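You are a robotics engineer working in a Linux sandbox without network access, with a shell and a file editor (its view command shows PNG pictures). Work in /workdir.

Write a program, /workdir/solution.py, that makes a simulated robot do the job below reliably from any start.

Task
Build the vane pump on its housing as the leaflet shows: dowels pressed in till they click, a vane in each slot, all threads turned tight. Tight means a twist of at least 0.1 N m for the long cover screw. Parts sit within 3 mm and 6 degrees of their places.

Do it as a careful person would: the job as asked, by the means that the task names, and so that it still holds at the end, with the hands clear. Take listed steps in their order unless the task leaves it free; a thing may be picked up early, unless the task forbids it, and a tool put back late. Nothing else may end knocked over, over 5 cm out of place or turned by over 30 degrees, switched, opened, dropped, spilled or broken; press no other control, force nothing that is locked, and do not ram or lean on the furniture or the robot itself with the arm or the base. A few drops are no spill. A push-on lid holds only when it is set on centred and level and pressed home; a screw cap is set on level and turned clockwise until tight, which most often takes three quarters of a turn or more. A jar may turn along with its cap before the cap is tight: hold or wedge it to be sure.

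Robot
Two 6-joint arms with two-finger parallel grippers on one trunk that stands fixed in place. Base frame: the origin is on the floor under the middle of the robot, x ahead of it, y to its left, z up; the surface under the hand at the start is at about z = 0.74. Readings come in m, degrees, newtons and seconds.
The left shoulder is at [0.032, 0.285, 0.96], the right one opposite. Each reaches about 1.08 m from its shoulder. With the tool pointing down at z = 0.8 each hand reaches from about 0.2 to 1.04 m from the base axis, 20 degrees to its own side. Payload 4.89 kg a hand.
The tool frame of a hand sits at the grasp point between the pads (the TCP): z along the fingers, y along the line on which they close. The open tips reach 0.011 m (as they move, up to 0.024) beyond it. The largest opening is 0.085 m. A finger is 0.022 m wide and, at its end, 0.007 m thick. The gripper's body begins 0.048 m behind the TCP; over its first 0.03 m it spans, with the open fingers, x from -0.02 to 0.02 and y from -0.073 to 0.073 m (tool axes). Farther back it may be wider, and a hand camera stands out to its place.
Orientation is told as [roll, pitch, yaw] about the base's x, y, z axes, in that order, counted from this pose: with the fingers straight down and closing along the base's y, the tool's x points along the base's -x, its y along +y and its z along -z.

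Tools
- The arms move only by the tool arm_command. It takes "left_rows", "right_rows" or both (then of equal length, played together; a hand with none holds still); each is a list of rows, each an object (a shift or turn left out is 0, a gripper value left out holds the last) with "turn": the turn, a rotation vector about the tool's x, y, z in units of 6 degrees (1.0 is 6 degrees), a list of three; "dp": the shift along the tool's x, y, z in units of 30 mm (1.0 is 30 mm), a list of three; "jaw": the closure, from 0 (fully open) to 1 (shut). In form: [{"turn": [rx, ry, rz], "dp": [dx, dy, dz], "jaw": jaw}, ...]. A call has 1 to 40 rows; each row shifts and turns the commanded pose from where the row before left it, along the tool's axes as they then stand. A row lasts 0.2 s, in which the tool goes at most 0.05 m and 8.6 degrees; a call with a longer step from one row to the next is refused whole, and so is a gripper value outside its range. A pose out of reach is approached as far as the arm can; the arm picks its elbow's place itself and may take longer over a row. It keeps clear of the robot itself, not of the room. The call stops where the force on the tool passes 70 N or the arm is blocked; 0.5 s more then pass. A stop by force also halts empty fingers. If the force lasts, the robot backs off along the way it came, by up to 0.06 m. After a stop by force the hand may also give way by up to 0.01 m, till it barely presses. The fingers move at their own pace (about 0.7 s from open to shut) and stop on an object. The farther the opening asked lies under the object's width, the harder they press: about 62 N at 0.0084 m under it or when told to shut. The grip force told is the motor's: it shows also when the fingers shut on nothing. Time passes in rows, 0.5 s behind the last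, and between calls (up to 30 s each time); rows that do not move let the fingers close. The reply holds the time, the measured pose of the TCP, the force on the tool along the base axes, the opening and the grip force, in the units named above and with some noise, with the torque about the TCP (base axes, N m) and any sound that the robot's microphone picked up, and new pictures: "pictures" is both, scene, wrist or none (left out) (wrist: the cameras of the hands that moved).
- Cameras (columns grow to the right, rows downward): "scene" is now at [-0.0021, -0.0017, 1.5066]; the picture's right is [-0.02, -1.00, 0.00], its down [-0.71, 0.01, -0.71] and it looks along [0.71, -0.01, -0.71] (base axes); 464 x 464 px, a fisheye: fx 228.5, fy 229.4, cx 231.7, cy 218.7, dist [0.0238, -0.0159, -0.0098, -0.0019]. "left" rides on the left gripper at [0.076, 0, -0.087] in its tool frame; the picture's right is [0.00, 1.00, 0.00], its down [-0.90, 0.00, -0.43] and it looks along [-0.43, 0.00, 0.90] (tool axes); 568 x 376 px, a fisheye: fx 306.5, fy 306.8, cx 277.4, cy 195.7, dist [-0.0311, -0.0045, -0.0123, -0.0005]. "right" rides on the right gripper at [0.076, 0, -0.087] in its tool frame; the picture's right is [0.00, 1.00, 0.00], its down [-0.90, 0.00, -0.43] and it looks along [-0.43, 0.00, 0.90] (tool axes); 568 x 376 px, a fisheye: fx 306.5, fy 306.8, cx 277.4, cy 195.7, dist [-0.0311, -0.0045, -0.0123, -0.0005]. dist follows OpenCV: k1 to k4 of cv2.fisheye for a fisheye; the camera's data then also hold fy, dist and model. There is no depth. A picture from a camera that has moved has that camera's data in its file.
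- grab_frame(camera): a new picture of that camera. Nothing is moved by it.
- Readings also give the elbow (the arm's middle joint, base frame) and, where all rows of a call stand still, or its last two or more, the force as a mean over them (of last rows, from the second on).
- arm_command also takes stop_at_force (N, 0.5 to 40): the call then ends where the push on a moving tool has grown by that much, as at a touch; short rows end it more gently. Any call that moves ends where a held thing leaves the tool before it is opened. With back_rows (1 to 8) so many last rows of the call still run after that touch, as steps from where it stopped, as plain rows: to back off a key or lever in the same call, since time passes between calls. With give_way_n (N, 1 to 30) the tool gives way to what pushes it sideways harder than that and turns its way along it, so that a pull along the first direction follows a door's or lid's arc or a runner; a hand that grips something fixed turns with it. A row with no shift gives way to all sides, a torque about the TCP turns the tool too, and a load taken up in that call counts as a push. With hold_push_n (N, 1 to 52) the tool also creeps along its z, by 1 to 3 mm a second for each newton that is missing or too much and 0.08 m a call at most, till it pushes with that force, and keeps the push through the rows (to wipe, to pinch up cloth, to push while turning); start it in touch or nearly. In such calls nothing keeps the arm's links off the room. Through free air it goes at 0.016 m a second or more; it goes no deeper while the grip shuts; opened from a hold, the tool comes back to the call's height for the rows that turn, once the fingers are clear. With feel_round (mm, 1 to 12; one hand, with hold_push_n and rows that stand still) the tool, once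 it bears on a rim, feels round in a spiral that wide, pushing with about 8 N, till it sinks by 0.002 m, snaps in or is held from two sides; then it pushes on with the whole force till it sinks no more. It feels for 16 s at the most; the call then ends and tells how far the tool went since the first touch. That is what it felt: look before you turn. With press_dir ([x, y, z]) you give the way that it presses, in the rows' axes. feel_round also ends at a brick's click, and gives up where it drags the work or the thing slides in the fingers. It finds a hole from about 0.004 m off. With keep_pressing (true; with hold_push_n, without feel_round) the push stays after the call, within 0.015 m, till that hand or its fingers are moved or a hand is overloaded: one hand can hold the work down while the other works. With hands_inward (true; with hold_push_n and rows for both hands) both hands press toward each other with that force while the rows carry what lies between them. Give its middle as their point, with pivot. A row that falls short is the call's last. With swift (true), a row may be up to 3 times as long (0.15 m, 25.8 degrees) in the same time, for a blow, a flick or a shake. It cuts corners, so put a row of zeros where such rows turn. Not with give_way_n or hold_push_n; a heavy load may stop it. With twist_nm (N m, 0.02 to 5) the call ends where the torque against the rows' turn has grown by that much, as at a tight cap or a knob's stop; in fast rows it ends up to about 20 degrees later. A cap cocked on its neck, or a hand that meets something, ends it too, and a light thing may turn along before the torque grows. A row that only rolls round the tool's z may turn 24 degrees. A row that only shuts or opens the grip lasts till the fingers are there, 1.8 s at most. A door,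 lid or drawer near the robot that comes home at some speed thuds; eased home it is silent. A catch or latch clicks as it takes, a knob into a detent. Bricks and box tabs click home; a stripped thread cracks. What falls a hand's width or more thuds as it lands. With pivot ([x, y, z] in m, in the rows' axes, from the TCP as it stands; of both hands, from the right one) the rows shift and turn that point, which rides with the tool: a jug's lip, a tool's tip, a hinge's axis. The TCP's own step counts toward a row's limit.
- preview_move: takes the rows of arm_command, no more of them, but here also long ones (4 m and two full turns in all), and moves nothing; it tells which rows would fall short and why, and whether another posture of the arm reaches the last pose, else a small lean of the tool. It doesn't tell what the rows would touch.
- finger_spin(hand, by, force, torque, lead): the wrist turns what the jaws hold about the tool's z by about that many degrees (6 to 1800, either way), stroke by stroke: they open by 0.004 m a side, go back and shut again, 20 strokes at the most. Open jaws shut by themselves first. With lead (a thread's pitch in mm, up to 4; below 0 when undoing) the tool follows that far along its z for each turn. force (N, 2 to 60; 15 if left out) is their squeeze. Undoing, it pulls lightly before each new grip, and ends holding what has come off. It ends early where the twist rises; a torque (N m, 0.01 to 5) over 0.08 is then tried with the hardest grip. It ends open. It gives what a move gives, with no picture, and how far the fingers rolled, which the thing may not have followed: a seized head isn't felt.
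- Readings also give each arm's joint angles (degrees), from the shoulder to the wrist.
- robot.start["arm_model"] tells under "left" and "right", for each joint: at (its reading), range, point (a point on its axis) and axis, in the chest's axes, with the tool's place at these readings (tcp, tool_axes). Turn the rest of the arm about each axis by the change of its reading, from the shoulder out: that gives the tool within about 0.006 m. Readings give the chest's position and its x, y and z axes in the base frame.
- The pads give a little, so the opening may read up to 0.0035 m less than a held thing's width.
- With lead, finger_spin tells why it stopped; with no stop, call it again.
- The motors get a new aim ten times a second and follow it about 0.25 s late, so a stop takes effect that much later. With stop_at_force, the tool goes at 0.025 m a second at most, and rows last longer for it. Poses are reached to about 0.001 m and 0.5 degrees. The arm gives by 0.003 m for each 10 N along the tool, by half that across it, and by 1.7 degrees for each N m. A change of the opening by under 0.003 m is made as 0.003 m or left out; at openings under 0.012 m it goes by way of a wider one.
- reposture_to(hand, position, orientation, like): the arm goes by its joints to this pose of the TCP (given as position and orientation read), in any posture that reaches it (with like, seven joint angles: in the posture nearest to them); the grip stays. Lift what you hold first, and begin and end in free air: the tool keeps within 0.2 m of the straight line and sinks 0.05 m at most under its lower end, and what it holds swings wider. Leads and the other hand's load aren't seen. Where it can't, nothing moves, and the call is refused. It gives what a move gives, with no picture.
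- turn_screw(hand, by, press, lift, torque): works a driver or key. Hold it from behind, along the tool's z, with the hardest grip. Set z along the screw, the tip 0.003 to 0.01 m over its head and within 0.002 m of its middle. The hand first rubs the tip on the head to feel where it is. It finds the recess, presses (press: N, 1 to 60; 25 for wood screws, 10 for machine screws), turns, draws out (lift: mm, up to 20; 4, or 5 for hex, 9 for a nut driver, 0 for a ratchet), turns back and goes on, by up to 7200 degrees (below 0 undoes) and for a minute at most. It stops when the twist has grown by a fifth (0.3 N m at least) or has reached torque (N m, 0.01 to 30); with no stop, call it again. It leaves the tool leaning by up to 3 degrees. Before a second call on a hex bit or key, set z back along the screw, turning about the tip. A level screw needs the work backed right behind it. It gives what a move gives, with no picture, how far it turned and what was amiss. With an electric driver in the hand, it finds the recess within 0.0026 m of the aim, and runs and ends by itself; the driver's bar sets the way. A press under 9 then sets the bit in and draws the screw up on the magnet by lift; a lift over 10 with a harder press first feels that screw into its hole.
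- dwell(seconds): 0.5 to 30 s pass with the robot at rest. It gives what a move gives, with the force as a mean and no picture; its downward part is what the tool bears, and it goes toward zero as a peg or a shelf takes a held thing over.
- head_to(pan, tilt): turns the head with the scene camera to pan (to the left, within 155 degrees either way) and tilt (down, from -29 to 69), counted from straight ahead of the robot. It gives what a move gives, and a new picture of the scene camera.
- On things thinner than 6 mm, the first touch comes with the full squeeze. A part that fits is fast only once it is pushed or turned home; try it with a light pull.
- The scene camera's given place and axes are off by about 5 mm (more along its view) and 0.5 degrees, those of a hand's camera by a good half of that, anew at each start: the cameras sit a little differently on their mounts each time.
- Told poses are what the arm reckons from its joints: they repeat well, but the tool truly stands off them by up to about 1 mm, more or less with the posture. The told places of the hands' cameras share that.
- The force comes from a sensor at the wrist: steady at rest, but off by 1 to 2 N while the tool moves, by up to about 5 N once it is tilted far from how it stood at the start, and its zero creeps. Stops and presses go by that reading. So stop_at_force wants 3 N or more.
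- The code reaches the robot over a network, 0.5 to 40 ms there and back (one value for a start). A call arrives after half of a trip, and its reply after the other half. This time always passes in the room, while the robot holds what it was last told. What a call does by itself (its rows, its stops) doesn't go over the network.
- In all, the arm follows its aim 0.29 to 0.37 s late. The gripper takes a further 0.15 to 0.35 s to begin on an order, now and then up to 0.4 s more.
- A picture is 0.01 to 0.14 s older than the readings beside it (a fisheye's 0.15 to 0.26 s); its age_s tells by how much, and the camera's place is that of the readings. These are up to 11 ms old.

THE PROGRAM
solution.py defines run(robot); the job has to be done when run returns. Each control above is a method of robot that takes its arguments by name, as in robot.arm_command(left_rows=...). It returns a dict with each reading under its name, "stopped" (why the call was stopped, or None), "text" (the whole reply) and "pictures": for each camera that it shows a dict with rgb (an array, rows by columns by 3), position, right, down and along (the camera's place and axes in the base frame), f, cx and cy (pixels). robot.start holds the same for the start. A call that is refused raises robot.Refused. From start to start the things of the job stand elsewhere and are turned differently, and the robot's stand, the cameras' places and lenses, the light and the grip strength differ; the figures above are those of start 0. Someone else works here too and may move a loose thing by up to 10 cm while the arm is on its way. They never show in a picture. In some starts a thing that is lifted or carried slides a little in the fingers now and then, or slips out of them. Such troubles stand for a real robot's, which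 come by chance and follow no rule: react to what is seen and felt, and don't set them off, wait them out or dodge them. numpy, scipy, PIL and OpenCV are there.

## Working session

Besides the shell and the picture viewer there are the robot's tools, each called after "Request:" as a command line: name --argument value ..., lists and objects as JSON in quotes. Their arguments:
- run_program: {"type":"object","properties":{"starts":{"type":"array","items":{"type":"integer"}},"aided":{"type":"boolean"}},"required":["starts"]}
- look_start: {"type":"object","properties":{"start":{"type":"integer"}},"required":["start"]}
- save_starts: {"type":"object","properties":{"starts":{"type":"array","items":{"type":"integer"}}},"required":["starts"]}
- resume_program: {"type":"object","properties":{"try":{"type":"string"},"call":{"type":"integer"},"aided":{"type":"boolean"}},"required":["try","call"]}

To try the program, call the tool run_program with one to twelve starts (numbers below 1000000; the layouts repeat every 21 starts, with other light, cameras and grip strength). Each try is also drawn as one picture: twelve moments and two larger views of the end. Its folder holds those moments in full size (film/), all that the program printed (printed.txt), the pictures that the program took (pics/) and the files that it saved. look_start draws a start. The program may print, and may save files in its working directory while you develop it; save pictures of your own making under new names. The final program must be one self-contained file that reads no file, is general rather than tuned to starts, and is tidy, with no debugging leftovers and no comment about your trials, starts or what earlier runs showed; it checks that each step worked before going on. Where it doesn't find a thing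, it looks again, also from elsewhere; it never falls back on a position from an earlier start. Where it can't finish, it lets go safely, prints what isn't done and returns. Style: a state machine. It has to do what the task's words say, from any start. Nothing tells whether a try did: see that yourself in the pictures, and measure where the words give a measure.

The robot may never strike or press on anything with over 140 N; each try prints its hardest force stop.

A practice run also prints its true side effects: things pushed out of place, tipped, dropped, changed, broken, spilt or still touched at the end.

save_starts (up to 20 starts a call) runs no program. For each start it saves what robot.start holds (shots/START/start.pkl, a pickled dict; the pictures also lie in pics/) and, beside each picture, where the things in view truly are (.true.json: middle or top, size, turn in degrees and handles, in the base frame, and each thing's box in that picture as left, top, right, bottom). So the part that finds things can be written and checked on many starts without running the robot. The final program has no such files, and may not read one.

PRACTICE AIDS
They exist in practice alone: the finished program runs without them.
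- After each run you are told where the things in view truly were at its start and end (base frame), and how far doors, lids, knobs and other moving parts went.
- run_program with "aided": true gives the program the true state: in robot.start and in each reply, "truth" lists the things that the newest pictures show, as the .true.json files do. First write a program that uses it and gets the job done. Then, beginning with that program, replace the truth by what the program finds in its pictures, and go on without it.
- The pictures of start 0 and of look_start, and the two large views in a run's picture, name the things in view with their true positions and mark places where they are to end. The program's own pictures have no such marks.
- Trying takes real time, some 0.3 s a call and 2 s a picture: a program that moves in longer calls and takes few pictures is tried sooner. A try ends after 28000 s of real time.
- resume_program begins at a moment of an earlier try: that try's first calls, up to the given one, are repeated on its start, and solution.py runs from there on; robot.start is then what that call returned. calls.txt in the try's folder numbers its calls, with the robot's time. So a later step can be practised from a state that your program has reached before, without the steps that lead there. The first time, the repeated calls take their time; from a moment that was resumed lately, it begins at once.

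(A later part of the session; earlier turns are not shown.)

```bash
cd /workdir; cat src/g_*.py
```

```text
# ------------------------------------------------------------------------------------------------ handling parts

@dataclass
class Hold:
    """How a kind of thing is taken between the pads."""
    width: float
    floor: float  # the fingertips' height over its underside
    ceiling: float  # where the gripped stretch ends
    squeeze: float = 10.0  # how far under its width the jaws are sent
    spare: float = 14.0  # how much wider they come to it
    round: bool = False
    offset: float = 0.0  # of the fingers' middle from its own, across the closing line
    steepest: float = 60.0  # it is built in only from grips that lean less than this

    def grips(self):
        """The tool's poses in the thing's frame that take it, each with how much it leans."""
        yaws = range(0, 360, 20) if self.round else (0, 180)
        pitches = [0] + [sign * pitch for pitch in range(6, 44, 4) for sign in (-1, 1)]
        for yaw, pitch, roll in itertools.product(yaws, pitches, (0,) if self.round else (0, -4, 4)):
            sine, cosine = np.sin(np.radians(abs(pitch))), np.cos(np.radians(pitch))
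            from_corner = min(11 * cosine, (self.ceiling - self.floor) * cosine / (2.5 * sine + 1e-9))
            ahead = -np.sign(pitch) * (11 * cosine - from_corner)
            height = self.floor + 11 * sine + self.width / 2 * np.sin(np.radians(abs(roll)))
            tips = pose(self.offset) @ pose(yaw=yaw) @ pose(ahead, 0, height, 0, pitch, roll) @ DOWN
            yield backed(tips, tip_reach(self.width)), abs(pitch) + 5 * abs(roll)


HOLDS = {
    HOUSING: Hold(58.0, 20.0, 34.0, spare=24.0),
    SEAL: Hold(24.0, 2.5, 8.0, squeeze=3.0, round=True, steepest=12.0),
    DOWEL: Hold(8.0, 15.0, 45.0, round=True),
    PLATE: Hold(57.6, 1.8, 8.0, steepest=20.0),
    RING: Hold(57.6, 4.0, 20.0, steepest=20.0),
    ROTOR: Hold(12.0, 40.2, 50.0, round=True),
    VANE: Hold(5.0, 13.0, 20.0, spare=11.0, offset=3.0),
    COVER: Hold(57.6, 1.8, 10.0, steepest=20.0),
    SCREW: Hold(10.5, 42.0, 49.0, round=True),
    DRIVER: Hold(42.0, 180.0, 220.0, squeeze=20.0, spare=22.0, steepest=1.0),
}
CLOSE_LOOKS = ((35, 0, 100), (60, 0, 150), (20, 0, 130), (0, 0, 100), (-20, 0, 130))  # a target, in the tool's frame


def aimed(orientation, target, spot):
    """The tool's pose of that orientation which has the target at `spot` in its own frame."""
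    m = orientation.copy()
    m[:3, 3] = np.asarray(target) - m[:3, :3] @ spot
    return m


def spiral(attempt, radius):
    """Nothing at the first attempt, then shifts to all sides."""
    return radius * min(attempt, 1) * np.array([np.cos(2.4 * attempt), np.sin(2.4 * attempt), 0.0])


class Workplace:
    """Both arms at the bench: they look at things, take them and put them down."""

    def __init__(self, robot):
        self.robot = robot
        self.arms = [Arm(robot, "left"), Arm(robot, "right")]
        self.bench = Bench()

    def handiest(self, m):
        """The arm that has to stretch least to get over the pose."""
        return min(self.arms, key=lambda arm: arm.stretch_to(m))

    def park(self, arm):
        rest = pose(550.0, 450.0 * arm.side, TABLE + 340) @ DOWN
        if size(step_between(arm.aim, rest)) > 5:
            straight_up = raised(arm.aim, max(rest[2, 3] - arm.aim[2, 3], 0))
            arm.move(*(self.bench.route(arm, rest, arm.opening) or [straight_up, rest]))

    def travel(self, arm, goal, opening=None):
        """Takes the tool to the pose on a clear way, with the other arm out of the way."""
        for other in self.arms:
            if other is not arm:
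                self.park(other)
        stops = self.bench.route(arm, goal, max(arm.opening, opening or 0))
        if stops is None:
            raise Setback(f"the {arm.hand} arm has no clear way")
        arm.move(*stops, opening=opening)

    def look(self, arm):
        view = arm.look()
        if arm.held:
            arm.held.pose = arm.at @ inverse(arm.held.grip)
        return view

    def in_the_way(self, arm, *ignore):
        """The boxes that may hide something from this arm's camera."""
        held = arm.held.boxes() if arm.held and arm.held not in ignore else []
        return [box.grown(1.5) for box in held] + [box.grown(-0.4) for box in self.bench.boxes(ignore)]

    def vantage(self, arm, target, orientation, spots=CLOSE_LOOKS):
        """The poses that the arm can get to and look at the target from."""
        for spot in spots:
            m = aimed(orientation, target, spot)
            if self.bench.route(arm, m, arm.opening):
                yield m

    def locate(self, arm, thing, view, within=0.0):
        """Measures a standing thing anew, searching `within` that far for it first."""
        guess = search_near([view], thing.shape, thing.pose, within) if within else thing.pose
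        play = ON_TABLE if arm.calibrated else (30.0, 30.0, 5.0, 0.5, 0.5, 30.0)
        match = fit([view], thing.shape, guess, play, (4, 3, 2, 1.5), self.in_the_way(arm, thing))
        trace(f"   locate {thing.shape.name} {show(match.pose)} moved {np.round(step_between(thing.pose, match.pose)[[0, 1, 5]], 2)} sup {match.support:.2f} seen {match.seen:.2f}")  # dev
        if match.support < (0.45 if thing.host else 0.5) or match.seen < 0.25:
            raise Setback(f"the {thing.shape.name} is not where it was")
        self.bench.shift(thing, pose(*match.pose[:2, 3], thing.pose[2, 3], yaw_of(match.pose)))

    def plan(self, thing, goals, steepest=90.0):
        """The arm, grip and goal by which the thing gets to one of the goals, or None."""
        hold = HOLDS[thing.shape]
        options = []
        for arm, (grip, lean) in itertools.product(self.arms, hold.grips()):
            posture = arm.posture(thing.pose @ grip)
            if posture.possible and lean < steepest:
                cost = lean + 0.04 * abs(posture.twist) + 0.1 * max(posture.stretch - 740, 0)
                options.append((cost, len(options), arm, grip))
        for _, _, arm, grip in sorted(options):
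            take = thing.pose @ grip
            way = [take, raised(take, 25), raised(take, self.lift_of(thing)), backed(take, 70)]
            if self.bench.allows(arm, way, hold.width + hold.spare, [thing]):
                goal = self.best_goal(arm, thing, grip, goals, spare=1.5)
                if goal is not None:
                    return arm, grip, goal
        return None

    def best_goal(self, arm, thing, grip, goals, spare=0.0):
        """That one of the goals which the arm gets to with its wrist turned least, or None."""
        for goal in sorted(goals, key=lambda m: abs(arm.posture(m @ grip).twist)):
            way = [raised(goal @ grip, height) for height in (0, 30, 70)]
            if (all(arm.posture(m).stretch < LONGEST_STRETCH - 3 * spare for m in way)
                    and self.bench.allows(arm, way, HOLDS[thing.shape].width + 6, [thing], margin=spare - 2.5)):
                return goal
        return None

    @staticmethod
    def depth_of(thing):
        """How deep the thing stands in its rack."""
        return thing.host.shape.height - thing.seat[2, 3] if thing.host else 0.0

    def lift_of(self, thing):
        return max(self.depth_of(thing) + 20.0, 45.0)

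    def take(self, arm, thing, grip):
        """Looks at the thing on the way down to it, grips it and lifts it clear."""
        hold = HOLDS[thing.shape]
        gap = thing.shape.height - hold.floor + 8
        self.travel(arm, backed(thing.pose @ grip, 70), hold.width + hold.spare)
        self.locate(arm, thing if thing.shape is DRIVER else thing.host or thing, self.look(arm), within=14.0)
        arm.move(raised(thing.pose @ grip, gap))
        self.locate(arm, thing, self.look(arm))
        target = thing.pose @ grip
        arm.settle(raised(target, gap), within=0.6)
        if arm.feel(target[:3, 3] - arm.aim[:3, 3], force=6.0, stride=5.0) and arm.at[2, 3] > target[2, 3] + 1.5:
            arm.move(raised(arm.at, gap + 10))
            raise Setback(f"the fingers met something at the {thing.shape.name}")
        off = step_between(target, arm.at) * (1, 0, 1, 0, 1, 0)  # the pads set the rest right
        arm.grip(hold.width - hold.squeeze)
        trace(f"   gripped {thing.shape.name} opening {arm.opening:.1f} {arm.reply[arm.hand + '_gripper_force']} N off {np.round(off, 2)} F {arm.force}")  # dev
        if not hold.width - min(hold.squeeze - 1, 4) < arm.opening < hold.width + 1.5:
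            arm.grip(hold.width + hold.spare)
            arm.move(raised(arm.at, gap + 10))
            raise Setback(f"the {thing.shape.name} is not between the fingers")
        thing.grip, arm.held = nudged(grip, off), thing
        arm.move(raised(arm.aim, self.lift_of(thing)), stride=15.0)

    def check_grip(self, arm, view):
        """Notes it if the held thing has slid down between the pads."""
        thing = arm.held
        boxes = self.in_the_way(arm, thing)
        drops = np.arange(0, 14, 2.0)
        matches = [fit([view], thing.shape, raised(thing.pose, -drop), (0.3, 0.3, 1.0, 0.3, 0.3, 0.3), (2, 1.5), boxes)
                   for drop in drops]
        best = max(matches, key=lambda match: match.support)
        slide = thing.pose[2, 3] - best.pose[2, 3]
        trace(f"   in hand {thing.shape.name} {slide:.1f} {best.seen:.2f} of {np.round([m.support for m in matches], 2)}")  # dev
        if slide > 3.0 and best.support > max(matches[0].support + 0.25, 0.6) and best.seen > 0.2:
            trace("   ?? SLID")  # dev
            thing.pose, thing.grip = best.pose, inverse(best.pose) @ arm.at

    @staticmethod
    def over(arm, goal):
        """How far the held thing still is over the goal."""
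        step = step_between(goal, arm.at @ inverse(arm.held.grip))
        trace(f"   over {np.round(step, 2)} F {arm.force} open {arm.opening:.1f}")  # dev
        return step[2]

    def lower(self, arm, goal, entry, rest, force):
        """Feels the held thing in till it is `rest` over the goal, trying round about where it catches. `entry` is
        how high over the goal it first meets what it goes into."""
        for attempt in range(7):
            arm.settle(raised(shifted(goal, spiral(attempt, 0.8)), entry + 3) @ arm.held.grip)
            arm.feel((0, 0, rest - entry - 4.5), force=min(force, 6.0), stride=1.5)
            if self.over(arm, goal) > rest + 2.0:
                self.check_grip(arm, self.look(arm))
            left = self.over(arm, goal)
            if left > rest + 1.0:
                arm.press(force)
                left = self.over(arm, goal)
            if left < rest + 1.6:
                return
            arm.move(raised(arm.aim, entry + 3 - left), stride=5.0)
        arm.move(raised(arm.aim, 25), stride=10.0)
        raise Setback(f"the {arm.held.shape.name} does not go in")

    def release(self, arm, m, widen):
        """Lets go of the held thing, which then stands at that pose, and draws the fingers off it."""
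        thing, hold = arm.held, HOLDS[arm.held.shape]
        thing.grip, arm.held = None, None
        self.bench.shift(thing, m)
        arm.grip(hold.width + widen)
        arm.move(raised(arm.aim, max(thing.shape.height - hold.floor + 15, 45)), stride=15.0)

    def set_down(self, arm, goal):
        """Stands the held thing on the bench."""
        thing = arm.held
        self.travel(arm, raised(goal, 25) @ thing.grip)
        arm.feel((0, 0, -30), force=5.0, stride=2.0)
        thing.host = None
        self.release(arm, goal, HOLDS[thing.shape].spare)

    def handy_spots(self, thing, keep_free=None):
        """Free places on the bench in easy reach, the best first."""
        candidates = [pose(x, y, TABLE, yaw) for x, y, yaw
                      in itertools.product(range(660, 880, 20), range(-420, 421, 20), (0, 45, -45))
                      if keep_free is None or apart(pose(x, y), keep_free) > 110 + thing.shape.radius]
        spots = sorted(self.bench.spots(thing, candidates), key=lambda spot: apart(spot[1], thing.pose) / 10 - min(spot[0], 40))
        handy = (m for _, m in spots if self.handiest(m).stretch_to(m) < LONGEST_STRETCH - 30)
        return [alike for m in itertools.islice(handy, 8) for alike in (m, m @ pose(yaw=180))]

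    def put_back(self, arm):
        """Puts the held thing back into its rack, or stands it on the bench."""
        thing = arm.held
        goals = turned_alike(thing.shape, thing.host.pose @ thing.seat) if thing.host else self.handy_spots(thing)
        goal = self.best_goal(arm, thing, thing.grip, goals)
        if goal is None:
            raise Setback(f"there is no place to put the {thing.shape.name}")
        if thing.host is None:
            return self.set_down(arm, goal)
        thing.seat = inverse(thing.host.pose) @ goal
        self.travel(arm, raised(goal, self.lift_of(thing)) @ thing.grip)
        view = self.look(arm)
        self.check_grip(arm, view)
        self.locate(arm, thing.host, view)
        goal = thing.host.pose @ thing.seat
        self.lower(arm, goal, self.depth_of(thing), 0.0, 6.0)
        self.release(arm, goal, HOLDS[thing.shape].spare)

    def draw_near(self, thing, keep_free=None):
        """Brings a thing that is hard to grip where it lies, or in the way, to a better place."""
        plan = self.plan(thing, self.handy_spots(thing, keep_free))
        if plan is None:
            return self.drag(thing)
        arm, grip, goal = plan
        self.take(arm, thing, grip)
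        self.set_down(arm, goal)

    def drag(self, thing):
        """Sets a corner of the shut fingertips into the middle of a thing that no grip reaches, and pulls it in."""
        arm = self.handiest(thing.pose)
        ways = [shifted(thing.pose, (x, y, 0)) for x in range(-120, 1, 10) for y in range(-100, 101, 10)]
        free = {tuple(np.round(m[:2, 3] - thing.pose[:2, 3], -1)) for _, m in self.bench.spots(thing, ways)}
        pulls = [np.array([x, y, 0.0]) for x, y in free
                 if all(tuple(np.round(np.array([x, y]) * share, -1)) in free for share in np.linspace(0.2, 1, 9))]
        pulls.sort(key=lambda pull: arm.stretch_to(shifted(thing.pose, pull)) + 0.3 * size(pull))
        corners = np.array([(x, y, tip_reach(0)) for x in (-11, 11) for y in (-7, 7)])
        heading = arm.posture(thing.pose @ DOWN).heading
        for pull, pitch, turn in itertools.product(pulls[:12], range(20, 52, 4), (45, -45, 0, 90, -90)):
            orientation = pose(yaw=heading, pitch=-pitch) @ DOWN @ pose(yaw=turn)
            corner = corners[carry(orientation, corners)[:, 2].argmin()]
            hook = aimed(orientation, carry(thing.pose, (0, 0, thing.shape.height)), corner)
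            way = [raised(hook, 50), raised(hook, -6)] + [shifted(raised(hook, -6), share * pull) for share in (0.5, 1)]
            if size(pull) > 15 and self.bench.allows(arm, way, 0.0, [thing]):
                break
        else:
            raise Setback(f"the {thing.shape.name} is out of reach")
        trace(f"   drag {arm.hand} by {pull} pitch {pitch} turn {turn}")  # dev
        hook = inverse(thing.pose) @ hook
        self.travel(arm, raised(thing.pose @ hook, 50), 0.0)
        self.locate(arm, thing, self.look(arm), within=14.0)
        arm.move(raised(thing.pose @ hook, 8))
        arm.feel((0, 0, -14), force=8.0, stride=1.5)
        arm.move(shifted(arm.aim, pull), stride=4.0)
        self.bench.shift(thing, shifted(thing.pose, pull))
        arm.move(raised(arm.aim, 56), stride=15.0)
        self.locate(arm, thing, self.look(arm), within=25.0)

    def touch(self, arm, point, above):
        """Sets the shut fingertips down over the point; tells how far over it they meet something."""
        heading = arm.posture(pose(*point) @ DOWN).heading
        yaws = [yaw_of(arm.aim @ DOWN)] + [heading + turn for turn in (0, 45, -45, 90, -90)]
        hovers = [aimed(pose(yaw=yaw) @ DOWN, point, (0, 0, tip_reach(0) + above)) for yaw in yaws]
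        hover = next((m for m in hovers if self.bench.allows(arm, [m, raised(m, 2 - above)], 0.0, margin=-0.5)), hovers[1])
        self.travel(arm, raised(hover, 10), 0.0)
        arm.settle(hover, within=0.6)
        arm.feel((0, 0, -above - 4), force=4.0, stride=1.2)
        return self.tips_over(arm, point)

    @staticmethod
    def tips_over(arm, point):
        trace(f"   tips over {np.round(carry(arm.at, (0, 0, tip_reach(0))) - point, 2)} {arm.force}")  # dev
        return arm.at[2, 3] - tip_reach(0) - point[2]

    def calibrate_on(self, arm, thing):
        """Finds how the hand's camera sits, from views all round a wide part, and the hand's height by touching it."""
        height = thing.shape.face[0, 2]
        heading = arm.posture(thing.pose @ DOWN).heading
        views = []
        arm.grip(FULL_OPENING)
        for turn, spot in ((0, (0, 0, 190)), (0, (-20, 0, 100)), (0, (45, 0, 130)), (-45, (0, -50, 170)),
                           (-90, (30, 25, 90)), (45, (0, 50, 170)), (90, (30, -25, 90)), (150, (20, 0, 110))):
            for m in self.vantage(arm, carry(thing.pose, (0, 0, height)), pose(yaw=heading + turn) @ DOWN, [spot]):
                self.travel(arm, m)
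                views.append(arm.look())
                if len(views) == 1:
                    self.locate(arm, thing, views[0], within=25.0)
        boxes = self.in_the_way(arm, thing)
        match = find_mount(views, thing.shape, thing.pose, boxes) if len(views) > 3 else None
        trace(f"   {arm.hand} on {thing.shape.name} first {np.round(arm.mount, 2)} support {match and match.support} views {len(views)}")  # dev
        if not match or match.support < 0.7:
            arm.mount[:] = 0
            raise Setback(f"the {arm.hand} camera's views of the {thing.shape.name} disagree")
        self.bench.shift(thing, pose(*match.pose[:2, 3], TABLE, yaw_of(match.pose)))
        arm.calibrated = True
        error = self.touch(arm, carry(thing.pose, (-34, 0, height)), 8.0)
        arm.move(raised(arm.aim, 30))
        if abs(error) > 3:
            arm.calibrated = False
            raise Setback(f"the {thing.shape.name} is not under the fingers")
        arm.correct_level(error)
        for view in views:
            view.told = raised(view.told, -error)
        match = fit(views, thing.shape, thing.pose, (5, 5, 0.1, 0.2, 0.2, 5), (3, 2, 1.5), boxes, calibrate=True)
        trace(f"   {arm.hand} mount {np.round(arm.mount, 2)} level {error:.2f} {show(match.pose)} support {match.support:.2f}")  # dev
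        trace("      " + " ".join(str(np.round(step_between(match.pose, _fit([view], thing.shape, match.pose, boxes=boxes).pose)[:2], 2)) for view in views))  # dev
```

```bash
cd /workdir; cat src/h_*.py; cat build.py dev/hooks.py dev/x5.py
```

```text
# ----------------------------------------------------------------------------------------------------- the job

STEPS = ((SEAL, 1, "set_seal"), (DOWEL, 2, "set_dowel"), (PLATE, 1, "set_plate"), (RING, 1, "set_ring"),
         (ROTOR, 1, "set_rotor"), (VANE, 6, "set_vane"), (COVER, 1, "set_cover"), (SCREW, 2, "set_screw"))
PRESSED = {SEAL: "press_seal", DOWEL: "press_dowel"}
LAYERS = (PLATE, RING, COVER)
SURVEY = ((756, 400, 0), (756, 240, 0), (756, 80, 0), (870, 80, -14), (870, 240, -14), (870, 400, -14))  # x, y, pitch
SURVEY_SHIFTS = ((0, 0), (-50, 70), (-70, -60))
PATIENCE = 6  # setbacks in a row
MOST_STATES = 160  # the whole job takes about 50


class Job(Workplace):
    """The state machine. Each state does one step, checks it and names the next."""

    def __init__(self, robot):
        super().__init__(robot)
        self.surveys = 0
        self.overview = []
        self.setbacks = 0
        self.furthest = 0

    def run(self, state="survey"):
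        for _ in range(MOST_STATES):
            snapshot(self, state)  # dev
            try:
                state = getattr(self, state)()
            except (Setback, self.robot.Refused) as setback:
                print(f"{state}: {setback}")
                trace(f"!! {state}: {setback}")  # dev
                self.setbacks += 1
                state = "recover"
            if state == "done" or self.setbacks > PATIENCE:
                break
        snapshot(self, "done")  # dev
        if state != "done":
            self.give_up()

    def choose(self):
        """Names the first step of the leaflet that is not done."""
        done = sum(1 + thing.fast for thing in self.built())
        if done > self.furthest:
            self.furthest, self.setbacks = done, 0
        if self.built(SCREW) and all(screw.fast for screw in self.bench.all(SCREW)):
            return "finish"
        if self.strain(self.housing.pose) > LONGEST_STRETCH - 8:
            return "move_housing"
        for shape, count, state in STEPS:
            if shape in PRESSED and not all(thing.fast for thing in self.built(shape)):
                return PRESSED[shape]
            if len(self.built(shape)) < count:
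                return state
        return "tighten"

    def recover(self):
        for arm in self.arms:
            if arm.held:
                self.put_back(arm)
        return "survey"

    def finish(self):
        for arm in self.arms:
            if arm.held:
                self.put_back(arm)
            self.park(arm)
        print("The pump is built.")
        return "done"

    def give_up(self):
        for arm in self.arms:
            for step in (self.put_back, self.lay_down, self.park):
                with contextlib.suppress(Setback, self.robot.Refused):
                    if arm.held or step == self.park:
                        step(arm)
        missing = [f"{count - len(self.built(shape))} x {shape.name} not built in"
                   for shape, count, _ in STEPS if len(self.built(shape)) < count]
        loose = [f"{thing.shape.name} not fast" for thing in self.built() if thing.shape in (SEAL, DOWEL, SCREW) and not thing.fast]
        print("Not done:", "; ".join(missing + loose) or "tidying up")

    def lay_down(self, arm):
        """Lets go of the held thing on whatever is under it."""
        arm.feel((0, 0, TABLE - arm.aim[2, 3]), force=5.0)
        self.release(arm, arm.at @ inverse(arm.held.grip), 10.0)

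    # ------------------------------------------------------------------------------------------ the pump so far

    @property
    def housing(self):
        return self.bench.one(HOUSING)

    def built(self, *shapes):
        return [thing for thing in self.bench.things
                if thing.host and thing.host is self.housing and (not shapes or thing.shape in shapes)]

    def spare(self, shape):
        return next(thing for thing in self.bench.all(shape) if thing.host is not self.housing)

    def pump_shape(self):
        """What the pump looks like from above."""
        top = max(self.built(*LAYERS), key=lambda layer: layer.seat[2, 3], default=None)
        if top is None:
            return HOUSING
        return Shape("pump", edges_at(top.seat, top.shape.face), HOUSING.solids, cores=HOUSING.cores,
                     more=FLANGE + [edges_at(top.seat, edges) for edges in top.shape.more])

    def strain(self, m):
        """How far an arm has to stretch at most to work on a pump that stands there."""
        needs = [(arm, 200.0) for arm in self.arms] + [(self.handiest(self.bench.one(STAND).pose), 330.0)]
        return max(arm.posture(aimed(DOWN, m[:3, 3], (45, 0, height))).stretch for arm, height in needs)

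    def sight_pump(self, arm, orientation):
        """Measures where the pump stands, from close by."""
        shape, spots = self.pump_shape(), CLOSE_LOOKS
        if arm.held and arm.held.shape is DRIVER:
            spots = ((45, 0, 260), (60, 0, 290))
        elif arm.held and arm.held.shape in LAYERS:
            spots = CLOSE_LOOKS[1:]
        for m in itertools.islice(self.vantage(arm, carry(self.housing.pose, (0, 0, shape.face[0, 2])), orientation, spots), 2):
            self.travel(arm, m)
            view = self.look(arm)
            match = fit([view], shape, self.housing.pose, reaches=(6, 4, 2, 1.5), boxes=self.in_the_way(arm, self.housing))
            trace(f"   pump {np.round(step_between(self.housing.pose, match.pose)[[0, 1, 5]], 2)} sup {match.support:.2f} seen {match.seen:.2f}")  # dev
            if match.support > 0.55 and match.seen > 0.3:
                self.bench.shift(self.housing, pose(*match.pose[:2, 3], TABLE, yaw_of(match.pose)))
                return view
        raise Setback("the pump is not where it was")

    # -------------------------------------------------------------------------------------------- getting ready

    def survey(self):
        """Looks over the whole bench with both hands, from other places each time."""
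        dx, dy = SURVEY_SHIFTS[self.surveys % len(SURVEY_SHIFTS)]
        self.surveys += 1
        self.overview = []
        for arm in self.arms:
            self.park(arm)
        for arm in self.arms:
            self.overview.append([])
            for x, y, pitch in SURVEY:
                arm.move(pose(x + dx, (y + dy) * arm.side, TABLE + 305 - 1.4 * pitch, pitch=pitch) @ DOWN, opening=FULL_OPENING)
                self.overview[-1].append(arm.look())
            self.park(arm)
        return "take_stock"

    def take_stock(self):
        views, pump = sum(self.overview, []), self.pump_shape()
        wanted = [pump] + [shape for shape in LOOSE[1:] + RACKS if not self.built(shape)]
        found = recognise(self.overview, wanted) | find_stand(views)
        for shape, m in found.items():
            thing = self.bench.one(HOUSING if shape is pump else shape)
            trace(f"   {shape.name} {show(m)}")  # dev
            if thing is None:
                thing = Thing(shape, with_socket_ahead(views, m) if shape is DOWEL_RACK else m)
                kind, seats = STOCK.get(shape, (None, []))
                self.bench.things += [thing] + [Thing(kind, thing.pose @ seat, thing, seat) for seat in seats]
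            elif shape not in STOCK:
                self.bench.shift(thing, min(turned_alike(shape, m), key=lambda m: abs(step_between(thing.pose, m)[5])))
        missing = [shape.name for shape in wanted + [STAND] if shape not in found and not (shape in STOCK and self.bench.one(shape))]
        if missing:
            raise Setback(f"not found: {', '.join(missing)}")
        self.bench.chart(self.overview)
        return "choose" if all(arm.calibrated for arm in self.arms) else "calibrate"

    def calibrate(self):
        stand = self.bench.one(STAND)
        for arm in self.arms:
            if not arm.calibrated:
                parts = [thing for thing in self.bench.things if thing.shape in LAYERS + (HOUSING,)]
                parts.sort(key=lambda thing: max(arm.stretch_to(thing.pose), 700) - 25 * (thing.shape is HOUSING)
                           - 0.5 * min(apart(thing.pose, stand.pose), 260))
                self.calibrate_on(arm, parts[self.setbacks // 2 % len(parts)])
        for thing in self.bench.things:
            if thing.host is None:
                self.bench.shift(thing, search_near(sum(self.overview, []), thing.shape, thing.pose, 12.0))
                trace(f"   {thing.shape.name} {show(thing.pose)}")  # dev
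        self.bench.chart(self.overview)
        return "choose"

    def move_housing(self):
        """Stands the housing where both arms can work on it."""
        candidates = [pose(x, y, TABLE, yaw) for x, y, yaw
                      in itertools.product(range(660, 830, 10), range(-200, 201, 10), (0, 30, -30, 60, -60, 90))]
        candidates = [m for m in candidates if self.strain(m) < LONGEST_STRETCH - 14]
        loose = [thing for thing in self.bench.things if thing.shape in LOOSE[1:] and thing.host is None]
        loose.sort(key=lambda thing: apart(thing.pose, pose(720.0)))
        for blockers in itertools.chain(*(itertools.combinations(loose, count) for count in range(4))):
            spots = sorted(self.bench.spots(self.housing, candidates, blockers),
                           key=lambda spot: self.strain(spot[1]) - 2 * min(spot[0], 45))
            if spots:
                break
        else:
            raise Setback("there is no place for the housing")
        trace(f"   spots {[(round(s[0]), show(s[1])) for s in spots[:2]]} {[b.shape.name for b in blockers]}")  # dev
        if blockers:
            self.draw_near(blockers[0], keep_free=spots[0][1])
            return "choose"
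        for _, spot in spots[:6]:
            plan = self.plan(self.housing, turned_alike(HOUSING, spot))
            if plan:
                arm, grip, goal = plan
                self.take(arm, self.housing, grip)
                self.set_down(arm, goal)
                view = self.look(arm)
                self.locate(arm, self.housing, view, within=10.0)
                return "choose"
        self.drag(self.housing)
        return "choose"

    # ---------------------------------------------------------------------------------------- the leaflet's steps

    def fetch(self, thing, places, lift):
        """Gets the thing into a hand that can bring it `lift` over one of the places; tells the arm and that place."""
        for _ in range(5):
            goals = [raised(self.housing.pose @ place, lift) for place in places]
            arm = next((arm for arm in self.arms if arm.held is thing), None)
            if arm:
                goal = self.best_goal(arm, thing, thing.grip, goals)
                if goal is not None:
                    return arm, inverse(self.housing.pose) @ raised(goal, -lift)
                break
            plan = self.plan(thing, goals, HOLDS[thing.shape].steepest)
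            if plan:
                trace(f"   plan {plan[0].hand} take {show(thing.pose @ plan[1] @ DOWN)} put {show(plan[2] @ plan[1] @ DOWN)}")  # dev
                self.take(plan[0], thing, plan[1])
            elif thing.host is None:
                self.draw_near(thing)
        raise Setback(f"no arm can bring the {thing.shape.name} to its place")

    def bring(self, thing, places, entry, lift=0.0):
        """Holds the thing over that one of the places which suits the arm. `entry` is how high over its place it
        first meets the pump, `lift` how high over it the fingers let go."""
        arm, place = self.fetch(thing, places, lift)
        view = self.sight_pump(arm, self.housing.pose @ place @ thing.grip)
        self.check_grip(arm, view)
        if thing.shape is VANE:
            self.sight_rotor(arm, view)
            place = min(self.free_slots(), key=lambda slot: apart(slot, place))
        height = max(entry + 10, self.pump_shape().face[0, 2] + 8 - place[2, 3])
        self.travel(arm, raised(self.housing.pose @ place, height) @ thing.grip)
        self.check_grip(arm, self.look(arm))
        return arm, place

    def leave(self, arm, place):
        arm.held.host, arm.held.seat = self.housing, place
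        self.release(arm, self.housing.pose @ place, 8.0)

    def build_in(self, thing, places, entry, rest=0.0, force=10.0):
        arm, place = self.bring(thing, places, entry, rest)
        self.lower(arm, self.housing.pose @ place, entry, rest, force)
        self.leave(arm, place)
        return arm

    def set_seal(self):
        seal = self.spare(SEAL)
        arm, place = self.bring(seal, turned_alike(SEAL, pose(0, 0, 26)), 8.0, lift=6.0)
        arm.settle(raised(self.housing.pose @ place, 11) @ seal.grip)
        arm.feel((0, 0, -5.5), force=3.5, stride=0.7)
        self.over(arm, self.housing.pose @ place)  # dev
        self.leave(arm, place)
        return "choose"

    def press_seal(self):
        """Presses the seal in till the fingertips stand as low on it as on the housing's face."""
        seal = self.bench.one(SEAL)
        arm = min(self.arms, key=lambda arm: apart(arm.at, seal.pose))
        view = self.sight_pump(arm, arm.upright_at(seal.pose))
        standing = search_near([view], SEAL, raised(seal.pose, 7.5), 6.0)
        match = fit([view], SEAL, standing, reaches=(3, 2, 1.5))
        trace(f"   seal {np.round(step_between(seal.pose, match.pose), 2)} {match.support:.2f}")  # dev
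        arm.correct_level(self.touch(arm, carry(self.housing.pose, (-34, 0, 34)), 8.0))
        arm.move(raised(arm.aim, 25))
        top = carry(seal.pose, (0, 0, 8))
        left = self.touch(arm, top, 12.0)
        for _ in range(3):
            if left > 0.8:
                arm.press(25, feel_round=2)
                arm.press(40)
                left = self.tips_over(arm, top)
        arm.move(raised(arm.aim, 40))
        if left > 0.8:
            raise Setback("the lip seal does not go home")
        seal.fast = True
        return "choose"

    def set_dowel(self):
        dowel = self.spare(DOWEL)
        x, y = DOWEL_HOLES[len(self.built(DOWEL))]
        arm, place = self.bring(dowel, turned_alike(DOWEL, pose(x, y, 24)), 10.0, lift=4.0)
        clicks = arm.clicks
        self.lower(arm, self.housing.pose @ place, 10.0, 6.4, 14.0)
        if arm.clicks == clicks:
            arm.press(24)
        self.over(arm, self.housing.pose @ place)  # dev
        dowel.fast = arm.clicks > clicks
        self.leave(arm, place)
        return "choose"

    def press_dowel(self):
        dowel = next(dowel for dowel in self.built(DOWEL) if not dowel.fast)
        arm = min(self.arms, key=lambda arm: apart(arm.at, dowel.pose))
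        if apart(arm.at, dowel.pose) > 20:
            self.sight_pump(arm, arm.upright_at(dowel.pose))
        top, clicks = carry(dowel.pose, (0, 0, 46)), arm.clicks
        self.touch(arm, top, 12.0)
        arm.push_to_click()
        dowel.fast = arm.clicks > clicks or abs(self.touch(arm, top, 6.0)) < 1.0
        arm.move(raised(arm.aim, 30))
        if not dowel.fast:
            raise Setback("the dowel has not clicked")
        return "choose"

    def set_layer(self, shape, height, entry):
        arm = self.build_in(self.spare(shape), turned_alike(shape, pose(0, 0, height)), entry)
        self.sight_pump(arm, arm.aim)
        return "choose"

    def set_plate(self):
        return self.set_layer(PLATE, 34.0, 36.0)

    def set_ring(self):
        return self.set_layer(RING, 42.0, 28.0)

    def set_rotor(self):
        arm = self.build_in(self.spare(ROTOR), turned_alike(ROTOR, pose(0, 0, 23)), 20.0)
        self.sight_rotor(arm, self.sight_pump(arm, arm.aim))
        return "choose"

    def sight_rotor(self, arm, view):
        """Measures how the rotor stands in the pump."""
        rotor = self.bench.one(ROTOR)
        boxes = self.in_the_way(arm, self.housing, *self.built())
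        match = fit([view], ROTOR, rotor.pose, (1, 1, 0.3, 0.05, 0.05, 10), (4, 3, 2, 1.5), boxes)
        trace(f"   rotor {np.round(step_between(rotor.pose, match.pose), 2)} {match.support:.2f}")  # dev
        if match.support < 0.5:
            raise Setback("the rotor does not sit in its place")
        rotor.pose = pose(*match.pose[:2, 3], rotor.pose[2, 3], yaw_of(match.pose))
        rotor.seat = inverse(self.housing.pose) @ rotor.pose

    def free_slots(self):
        slots = [m @ pose(15.0, 0, 19) for m in turned_alike(ROTOR, self.bench.one(ROTOR).seat)]
        return [slot for slot in slots if all(apart(slot, vane.seat) > 7 for vane in self.built(VANE))]

    def set_vane(self):
        vane = self.spare(VANE)
        if not self.plan(vane, [raised(self.housing.pose @ slot, 10) for slot in self.free_slots()], 1.0):
            vane.pose, vane.seat = vane.pose @ pose(yaw=180), vane.seat @ pose(yaw=180)
        self.build_in(vane, self.free_slots(), 20.0, rest=10.0, force=5.0)
        return "choose"

    def set_cover(self):
        return self.set_layer(COVER, 62.0, 12.0)

    def set_screw(self):
        x, y = SCREW_HOLES[len(self.built(SCREW))]
        self.build_in(self.spare(SCREW), turned_alike(SCREW, pose(x, y, 27)), 45.0, rest=7.0, force=6.0)
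        return "choose"

    def tighten(self):
        """Runs a screw down with the electric driver till its clutch clicks."""
        screw = next(screw for screw in self.built(SCREW) if not screw.fast)
        places = [screw.seat @ pose(0, 0, 49, yaw) for yaw in range(0, 360, 15)]
        arm, place = self.bring(self.bench.one(DRIVER), places, 12.0, lift=12.0)
        head = self.housing.pose @ place
        for attempt in range(5):
            arm.settle(raised(shifted(head, spiral(attempt, 2.5)), 12.5) @ arm.held.grip, within=0.8)
            clicks = arm.clicks
            arm.take_note(self.robot.turn_screw(hand=arm.hand, by=3600, press=10, lift=4, torque=0.2))
            arm.take_aim()
            self.check_grip(arm, self.look(arm))
            screw.fast = self.over(arm, head) < 0.0 and arm.clicks > clicks
            arm.move(backed(arm.aim, 30), stride=15.0)
            if screw.fast:
                return "choose"
        raise Setback("the screw does not get tight")


def run(robot):
    Job(robot).run()
#!/usr/bin/env python
"""build.py final | dev [snapshot.pkl [state]] [+extra.py]"""
import sys,glob,re,base64,zlib,os
src=''.join(open(f).read() for f in sorted(glob.glob('/workdir/src/[a-y]_*.py')))
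args=[a for a in sys.argv[1:] if a[0] not in '+-']
if args[0]=='final':
    src=''.join(l for l in src.splitlines(True) if not l.rstrip().endswith('# dev'))
else:
    src+=open('/workdir/dev/hooks.py').read()
    src+='VERBOSE=%r\n'%('-q' not in sys.argv)
    if len(args)>1:
        m=re.search(r'snap_(\d+)_(\w+)\.pkl',args[1])
        src+='RESUME=(%d,%r,%r)\n'%(int(m[1]),args[2] if len(args)>2 else m[2],base64.b64encode(zlib.compress(open(args[1],'rb').read())).decode())
        print('resume: try',os.path.basename(os.path.dirname(args[1])),'call',int(m[1]))
    else: src+='RESUME=None\n'
    for a in sys.argv[1:]:
        if a[0]=='+': src+=open(a[1:]).read()
compile(src,'solution.py','exec')
open('/workdir/solution.py','w').write(src)


# ---- development hooks
import pickle as _pickle, base64 as _b64, zlib as _zlib, traceback as _tb, time as _time
_S = {"calls": 0, "time": 0.0, "fits": [], "truth": None}
def show(m): return '(%.1f %.1f %.1f y%.1f l%.1f)' % (*m[:3, 3], yaw_of(m), lean_of(m))
_LOG = open("log.txt", "w", buffering=1)
def trace(text): _LOG.write("%4d #%-3d %s\n" % (_S["calls"], len(_S["fits"]) - 1, text))
class _Robot:
    def __init__(s, r): s._r = r; s.start = r.start; s.Refused = r.Refused
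    def __getattr__(s, n):
        f = getattr(s._r, n)
        def g(**k):
            _S["calls"] += 1
            if _S["calls"] - _S.get("first", 0) > _S.get("most", 1100): raise RuntimeError("dev guard: too many calls")
            r = f(**k)
            _S["time"] = r.get("time", _S["time"])
            if r.get("truth"): _S["truth"] = r["truth"]
            extra = [l for l in r["text"].split("\n") if n != "grab_frame" and not l.startswith(("time", "left_", "right_", "chest", "head", "stopped", "Stopped")) and l.strip() and "joints allow" not in l and "stops so far" not in l]
            st = r.get("stopped")
            if st and "changed by as much as was asked" in st: st = None
            extra = [l for l in extra if l != r.get("stopped")]
            if st or extra: trace("      [%s] %s %s" % (n, str(st)[:250], " | ".join(extra)[:400]))
            return r
        return g
_view_init = View.__init__
def _vi(self, *a): _view_init(self, *a); self.call = _S["calls"]
View.__init__ = _vi
_fit = fit
def _shape_data(sh): return dict(name=sh.name, face=sh.face, more=sh.more, period=sh.period, rods=[vars(r) for r in sh.rods], solids=[(b.frame, b.half) for b in sh.solids], cores=[(b.frame, b.half) for b in sh.cores])
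def fit(views, shape, guess, *a, **k):
    k.update(zip(("play", "reaches", "boxes"), a))
    vs = [dict(call=v.call, told=v.told.copy(), mount=v.mount.copy(), screens=[(b.frame, b.half) for b in v.screens]) for v in views]
    r = _fit(views, shape, guess, **k)
    if "boxes" in k: k = dict(k, boxes=[(b.frame, b.half) for b in k["boxes"]])
    _S["fits"].append(dict(call=_S["calls"], views=vs, shape=_shape_data(shape), guess=guess.copy(), k=k, pose=r.pose.copy(), support=r.support, seen=r.seen))
    return r
_SHAPES = {v.name: v for v in list(globals().values()) if isinstance(v, Shape)}
class _P(_pickle.Pickler):
    def persistent_id(s, o):
        if isinstance(o, Shape) and _SHAPES.get(o.name) is o: return "S" + o.name
        if isinstance(o, _Robot): return "R"
        if isinstance(o, type) and o.__name__ in globals() and globals()[o.__name__] is o and o.__module__ == __name__: return "C" + o.__name__
        if isinstance(o, dict) and "text" in o and "stopped" in o: return "D"
_NAMES = {"housing": "vane pump housing", "lip seal": "lip seal", "port plate": "bronze port plate", "cam ring": "cam ring", "rotor": "slotted rotor", "cover": "vane pump cover", "vane": "carbon vane", "dowel": "stepped dowel", "screw": "long cover screw", "driver": "electric cross screwdriver"}
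_look = Workplace.look
def _lk(self, arm):
    v = _look(self, arm)
    T = _S["truth"]
    if T:
        for th in self.bench.things:
            if th.shape.name not in _NAMES or (th.host is not None and th.host.grip is not None): continue
            c = carry(th.pose, (0, 0, 153 if th.shape is DRIVER else th.shape.height / 2))
            ts = [t for t in T if t["name"] == _NAMES[th.shape.name]]
            if not ts: continue
            t = min(ts, key=lambda t: size(1000 * np.array(t["centre"]) - c)); d = 1000 * np.array(t["centre"]) - c
            many = th.shape in (VANE, DOWEL, SCREW)
            if th is arm.held:
                if size(d) > 2.2 or t["tilt"] > (3 if th.shape is VANE else 2): trace(f"   ?? HELD {th.shape.name} off(tool) {np.round(arm.at[:3, :3].T @ d, 1)} tilt {t['tilt']} dyaw {wrapped(t['yaw'] - yaw_of(th.pose), th.shape.period or 1):.0f}")
            elif (size(d) > 8 and not many) or t["tilt"] > 3:
                key = (id(th), tuple(t["centre"]))
                if key not in _S: _S[key] = 1; trace(f"   ?? MOVED {th.shape.name} by {np.round(d)} at {t['centre']} yaw {t['yaw']} tilt {t['tilt']}")
    return v
Workplace.look = _lk
def snapshot(job, state):
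    if state == "choose": return
    if state not in ("take_stock", "calibrate"): job.overview = []
    trace("== %s  t=%.0f cpu=%.0f" % (state, _S["time"], _time.process_time()))
    with open("snap_%04d_%s.pkl" % (_S["calls"], state), "wb") as f: _P(f).dump(job.__dict__)
def run(robot):
    robot = _Robot(robot)
    job = Job.__new__(Job)
    try:
        if RESUME:
            import io
            class U(_pickle.Unpickler):
                def persistent_load(s, p): return {"S": lambda: _SHAPES[p[1:]], "R": lambda: robot, "C": lambda: globals()[p[1:]], "D": lambda: robot.start}[p[0]]()
            try: job.__init__(robot)
            except KeyError: pass
            job.__dict__.update(U(io.BytesIO(_zlib.decompress(_b64.b64decode(RESUME[2])))).load())
            _S["calls"] = _S["first"] = RESUME[0]
            job.run(RESUME[1])
        else:
            job.__init__(robot); job.run()
    except Exception as e: trace(_tb.format_exc()); print("EXC", repr(e))
    finally: _pickle.dump(_S["fits"], open("fits.pkl", "wb"))

_release = Workplace.release
def _rl(self, arm, m, widen):
    if _S["truth"]: self.look(arm)
    return _release(self, arm, m, widen)
Workplace.release = _rl
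_recover = Job.recover
def _rc(self):
    for th in self.bench.things:
        if th.strayed:
            arm = min(self.arms, key=lambda a: apart(a.at, th.pose))
            trace(f"   ?? LOST {th.shape.name} at {show(th.pose)}")
            snapshot(self, "lost")
            self.robot.dwell(seconds=1.0)
            arm.move(raised(arm.aim, 60), opening=FULL_OPENING)
            self.look(arm)
            trace("   ?? " + str([t for t in _S["truth"] if t["name"] == _NAMES[th.shape.name]][:6]))
            if th.shape not in LOOSE: raise RuntimeError("stray")
    return _recover(self)
Job.recover = _rc
```

Request:
resume_program --try "033_start9" --call 86 --aided true

```text
start 9: the program ran to its end; ended at 622 s after 242 calls; force stops 0; side effects: none; picture: runs/034_start9/film.png
truly, at the start (base frame, m): vane pump housing middle [0.779, -0.058, 0.757], turned -59.0 degrees; lip seal middle [0.773, 0.107, 0.744], turned -157.0 degrees; bronze port plate middle [0.917, 0.007, 0.744], turned 50.0 degrees; cam ring middle [0.833, 0.401, 0.75], turned -144.0 degrees; slotted rotor middle [1.014, 0.345, 0.765], turned -19.0 degrees; carbon vane middle [0.89, -0.18, 0.754], turned 0.0 degrees; carbon vane middle [0.89, -0.22, 0.754], turned 0.0 degrees; carbon vane middle [0.89, -0.26, 0.754], turned 0.0 degrees; carbon vane middle [0.93, -0.18, 0.754], turned 0.0 degrees; carbon vane middle [0.93, -0.22, 0.754], turned 0.0 degrees; carbon vane middle [0.93, -0.26, 0.754], turned 0.0 degrees; vane pump cover middle [0.779, -0.268, 0.752], turned 101.0 degrees; stepped dowel middle [0.92, 0.258, 0.776], turned -90.0 degrees; stepped dowel middle [0.92, 0.224, 0.776], turned -90.0 degrees; long cover screw middle [0.92, -0.33, 0.768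], turned -90.0 degrees; long cover screw middle [0.92, -0.37, 0.768], turned -90.0 degrees
truly, at the end (base frame, m): vane pump housing middle [0.74, -0.05, 0.757], turned -90.0 degrees; lip seal middle [0.74, -0.05, 0.776], turned -161.0 degrees; bronze port plate middle [0.917, 0.007, 0.744], turned 50.0 degrees; cam ring middle [0.833, 0.401, 0.75], turned -144.0 degrees; slotted rotor middle [1.014, 0.345, 0.765], turned -19.0 degrees; carbon vane middle [0.89, -0.18, 0.754], turned 0.0 degrees; carbon vane middle [0.89, -0.22, 0.754], turned 0.0 degrees; carbon vane middle [0.89, -0.26, 0.754], turned 0.0 degrees; carbon vane middle [0.93, -0.18, 0.754], turned 0.0 degrees; carbon vane middle [0.93, -0.22, 0.754], turned 0.0 degrees; carbon vane middle [0.93, -0.26, 0.754], turned 0.0 degrees; vane pump cover middle [0.779, -0.268, 0.752], turned 101.0 degrees; stepped dowel middle [0.92, 0.258, 0.776], turned -90.0 degrees; stepped dowel middle [0.92, 0.224, 0.776], turned -90.0 degrees; long cover screw middle [0.92, -0.33, 0.768], turned -90.0 degrees; long cover screw middle [0.92, -0.37, 0.768], turned -90.0 degrees
truly, parts that move: way bar (green end pushed in: it drives in; red: o slides from -5 (shut) to 5 (open) mm: 5 at the start, 5 to 5 on the way, 5 at the end
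exp: the lip seal has left the fingers
set_seal: the lip seal is not where it was
set_seal: the lip seal is not where it was
set_seal: the lip seal is not where it was
set_seal: the lip seal is out of reach
set_seal: the lip seal is not where it was
set_seal: the lip seal is not where it was
Not done: 1 x lip seal not built in; 2 x dowel not built in; 1 x port plate not built in; 1 x cam ring not built in; 1 x rotor not built in; 6 x vane not built in; 1 x cover not built in; 2 x screw not built in
```

```bash
cd /workdir; head -60 runs/034_start9/log.txt | cut -c1-230; ./build.py final
```

```text
  86 #-1  == exp  t=0 cpu=0
  86 #-1     plan left take (772.2 107.4 766.8 y-20.0 l0.0) put (740.4 -50.5 798.8 y-20.1 l0.0)
  88 #0      locate lip seal (773.0 106.6 740.0 y0.0 l0.0) moved [ 0.73 -0.76  0.  ] sup 1.00 seen 1.00
  90 #1      locate lip seal (773.1 107.0 740.0 y0.0 l0.0) moved [0.08 0.38 0.  ] sup 1.00 seen 1.00
  91 #1      settle 0 miss 0.21 [-0.1   0.16  0.2   0.   -0.1   0.  ]
  93 #1      gripped lip seal opening 23.2 14.4 N off [-0.04  0.    0.6   0.    0.    0.  ] F [0.2 0.1 0.2]
  96 #2      pump [ 0.08 -0.25 -0.08] sup 0.94 seen 0.96
  96 #9      in hand lip seal 1.0 0.92 of [0.92 1.   0.35 0.33 0.24 0.52 0.21]
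  98 #16     in hand lip seal -0.1 0.92 of [0.96 0.96 0.29 0.29 0.26 0.42 0.34]
 100 #16     settle 1 miss 0.34 [-0.24 -0.23 -0.1  -0.   -0.   -0.15]
 101 #16  -- off (1.3, 0) force 0
 101 #16     over [ 1.35  0.3   7.9   0.   -0.    0.15] F [-0.1  0.1  0.9] open 23.2
 105 #17     seen [1.5 0.1 7.  0.9 0.2 0. ] 1.00 truth [([0.742, -0.05, 0.778], 1)]
 106 #17     settle 0 miss 0.08 [-0.01  0.08  0.2  -0.   -0.   -0.15]
 107 #17     regrip 23.2 14.6
 109 #17     lifted 23.2 [([0.742, -0.05, 0.798], 2)]
 110 #18     in hand [ 0.2  0.  -0.   1.   0.6  0. ]
 111 #18     settle 0 miss 0.11 [ 0.08  0.07 -0.1   0.   -0.    0.35]
 112 #18  -- off (1.3, 0) force 12
 112 #18     over [ 1.39  0.08  7.   -0.03 -0.09 -0.35] F [0.  0.1 2.7] open 23.2
 114 #18     over [ 1.39  0.08  6.8  -0.03 -0.09 -0.35] F [0.1 0.5 2.7] open 23.2
 118 #19     seen [ 1.1 -0.2  6.9  0.4 -0.1  0. ] 1.00 truth [([0.742, -0.05, 0.778], 2)]
 123 #19     settle 4 miss 0.11 [ 0.08  0.11  0.1  -0.   -0.1  -0.15]
 124 #19     regrip 23.2 14.0
 126 #19     lifted 23.2 [([0.742, -0.051, 0.798], 3)]
 127 #19     ?? HELD lip seal off(tool) [-0.8 -0.3 -0.7] tilt 3 dyaw 0
 127 #20     in hand [ 1.1 -0.3  0.   0.6 -0.9  0. ]
 128 #20     settle 0 miss 0.10 [-0.05  0.01 -0.1   0.1   0.3   0.25]
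 129 #20  -- off (-1.3, 0) force 12
 129 #20     over [-1.1   0.2   6.1   0.01  0.32 -0.25] F [0.6 0.2 0.9] open 23.2
 131 #20     over [-0.93 -0.1   6.21 -1.52 -0.93 -0.66] F [-1.4  2.1  3.6] open 23.2
 135 #21     seen [-0.4 -0.5  6.8 -0.6 -1.6  0. ] 1.00 truth [([0.74, -0.05, 0.777], 4)]
 138 #21     settle 2 miss 0.21 [-0.05 -0.17 -0.6   0.   -0.2   0.15]
 139 #21     regrip 23.2 14.6
 141 #21     lifted 23.2 [([0.74, -0.051, 0.797], 4)]
 142 #21     ?? HELD lip seal off(tool) [0.  0.  0.4] tilt 4 dyaw 0
 142 #22     in hand [-0.8  0.  -0.  -0.8 -0.8 -0. ]
 143 #22     settle 0 miss 0.07 [ 0.08  0.07 -0.3   0.   -0.2   0.15]
 144 #22  -- off (0, 1.3) force 12
 144 #22     over [-0.21  1.58  9.3  -0.03 -0.09 -0.15] F [0.3 0.  1.3] open 23.2
 146 #22     over [ 0.05  1.2   7.9  -0.   -0.   -0.15] F [-0.1  0.1  2.7] open 23.2
 150 #23     seen [-0.4  2.   7.2 18.6  1.5  0. ] 0.74 truth [([0.74, -0.05, 0.776], 20)]
 151 #23     settle 0 miss 0.09 [-0.    0.09  0.1  -0.   -0.   -0.35]
 152 #23        [arm_command] stopped in row 1 (left hand): the held thing left the tool; the commanded pose is now the measured one 
 152 #23     regrip 21.2 0.0
 154 #23     lifted 21.2 [([0.74, -0.05, 0.776], 27)]
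 155 #23     ?? HELD lip seal off(tool) [-0.4 -1.7 21.2] tilt 27 dyaw 0
 155 #24     in hand [ 0.8  0.4  0.  -1.3 -2.2 -0. ]
 156 #24  !! exp: the lip seal has left the fingers
 156 #24  == recover  t=266 cpu=1
 156 #24  == survey  t=266 cpu=1
 183 #24  == take_stock  t=302 cpu=2
 183 #24     housing: 0.66 of [0.66 0.19 0.18]
 183 #25     lip seal: 0.29 of [0.29 0.28 0.28]
 183 #26     port plate: 0.84 of [0.84 0.66 0.39]
 183 #27     cam ring: 0.89 of [0.89 0.38 0.37]
 183 #28     rotor: 0.56 of [0.56 0.1  0.07]
 183 #29     cover: 0.78 of [0.78 0.67 0.42]
 183 #30     dowel rack: 0.85 of [0.85 0.3  0.26]
 183 #31     vane rack: 0.83 of [0.83 0.43 0.38]
```

Request:
run_program --starts '[21]'

```text
start 21: the program ran to its end; ended at 831 s after 439 calls; force stops 0; side effects: none; picture: runs/035_start21/film.png
truly, at the start (base frame, m): vane pump housing middle [0.76, -0.256, 0.757], turned -158.0 degrees; lip seal middle [0.979, 0.449, 0.744], turned 163.0 degrees; bronze port plate middle [0.737, 0.361, 0.744], turned -107.0 degrees; cam ring middle [0.747, -0.01, 0.75], turned -33.0 degrees; slotted rotor middle [0.715, 0.138, 0.765], turned 98.0 degrees; carbon vane middle [0.84, -0.08, 0.754], turned 0.0 degrees; carbon vane middle [0.84, -0.12, 0.754], turned 0.0 degrees; carbon vane middle [0.84, -0.16, 0.754], turned 0.0 degrees; carbon vane middle [0.88, -0.08, 0.754], turned 0.0 degrees; carbon vane middle [0.88, -0.12, 0.754], turned 0.0 degrees; carbon vane middle [0.88, -0.16, 0.754], turned 0.0 degrees; vane pump cover middle [0.838, 0.147, 0.752], turned -127.0 degrees; stepped dowel middle [0.87, 0.358, 0.776], turned -90.0 degrees; stepped dowel middle [0.87, 0.324, 0.776], turned -90.0 degrees; long cover screw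 middle [0.87, -0.23, 0.768], turned -90.0 degrees; long cover screw middle [0.87, -0.27, 0.768], turned -90.0 degrees
truly, at the end (base frame, m): vane pump housing middle [0.66, -0.089, 0.757], turned -91.0 degrees; bronze port plate middle [0.66, -0.089, 0.778], turned 90.0 degrees; cam ring middle [0.66, -0.089, 0.792], turned -91.0 degrees; vane pump cover middle [0.66, -0.088, 0.814], turned 89.0 degrees; stepped dowel middle [0.643, -0.123, 0.787], turned -136.0 degrees; stepped dowel middle [0.676, -0.055, 0.787], turned -136.0 degrees; long cover screw middle [0.656, -0.052, 0.792], turned -96.0 degrees; long cover screw middle [0.663, -0.126, 0.792], turned -114.0 degrees; electric cross screwdriver middle [0.853, -0.369, 0.899], turned 0.0 degrees; way bar (green end pushed in: it drives in; red: o middle [0.852, -0.374, 0.849], slid to 0.005 (shut -0.005, open 0.005); electric cross screwdriver shaft middle [0.85, -0.37, 0.795], turned to -4383.0 degrees (shut 0.0, open 360.0)
truly, parts that move: way bar (green end pushed in: it drives in; red: o slides from -5 (shut) to 5 (open) mm: 5 at the start, 5 to 5 on the way, 5 at the end; electric cross screwdriver shaft turns from 0 (shut) to 360 (open) degrees: 0 at the start, -4383 to 0 on the way, -4383 at the end
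The pump is built.
```

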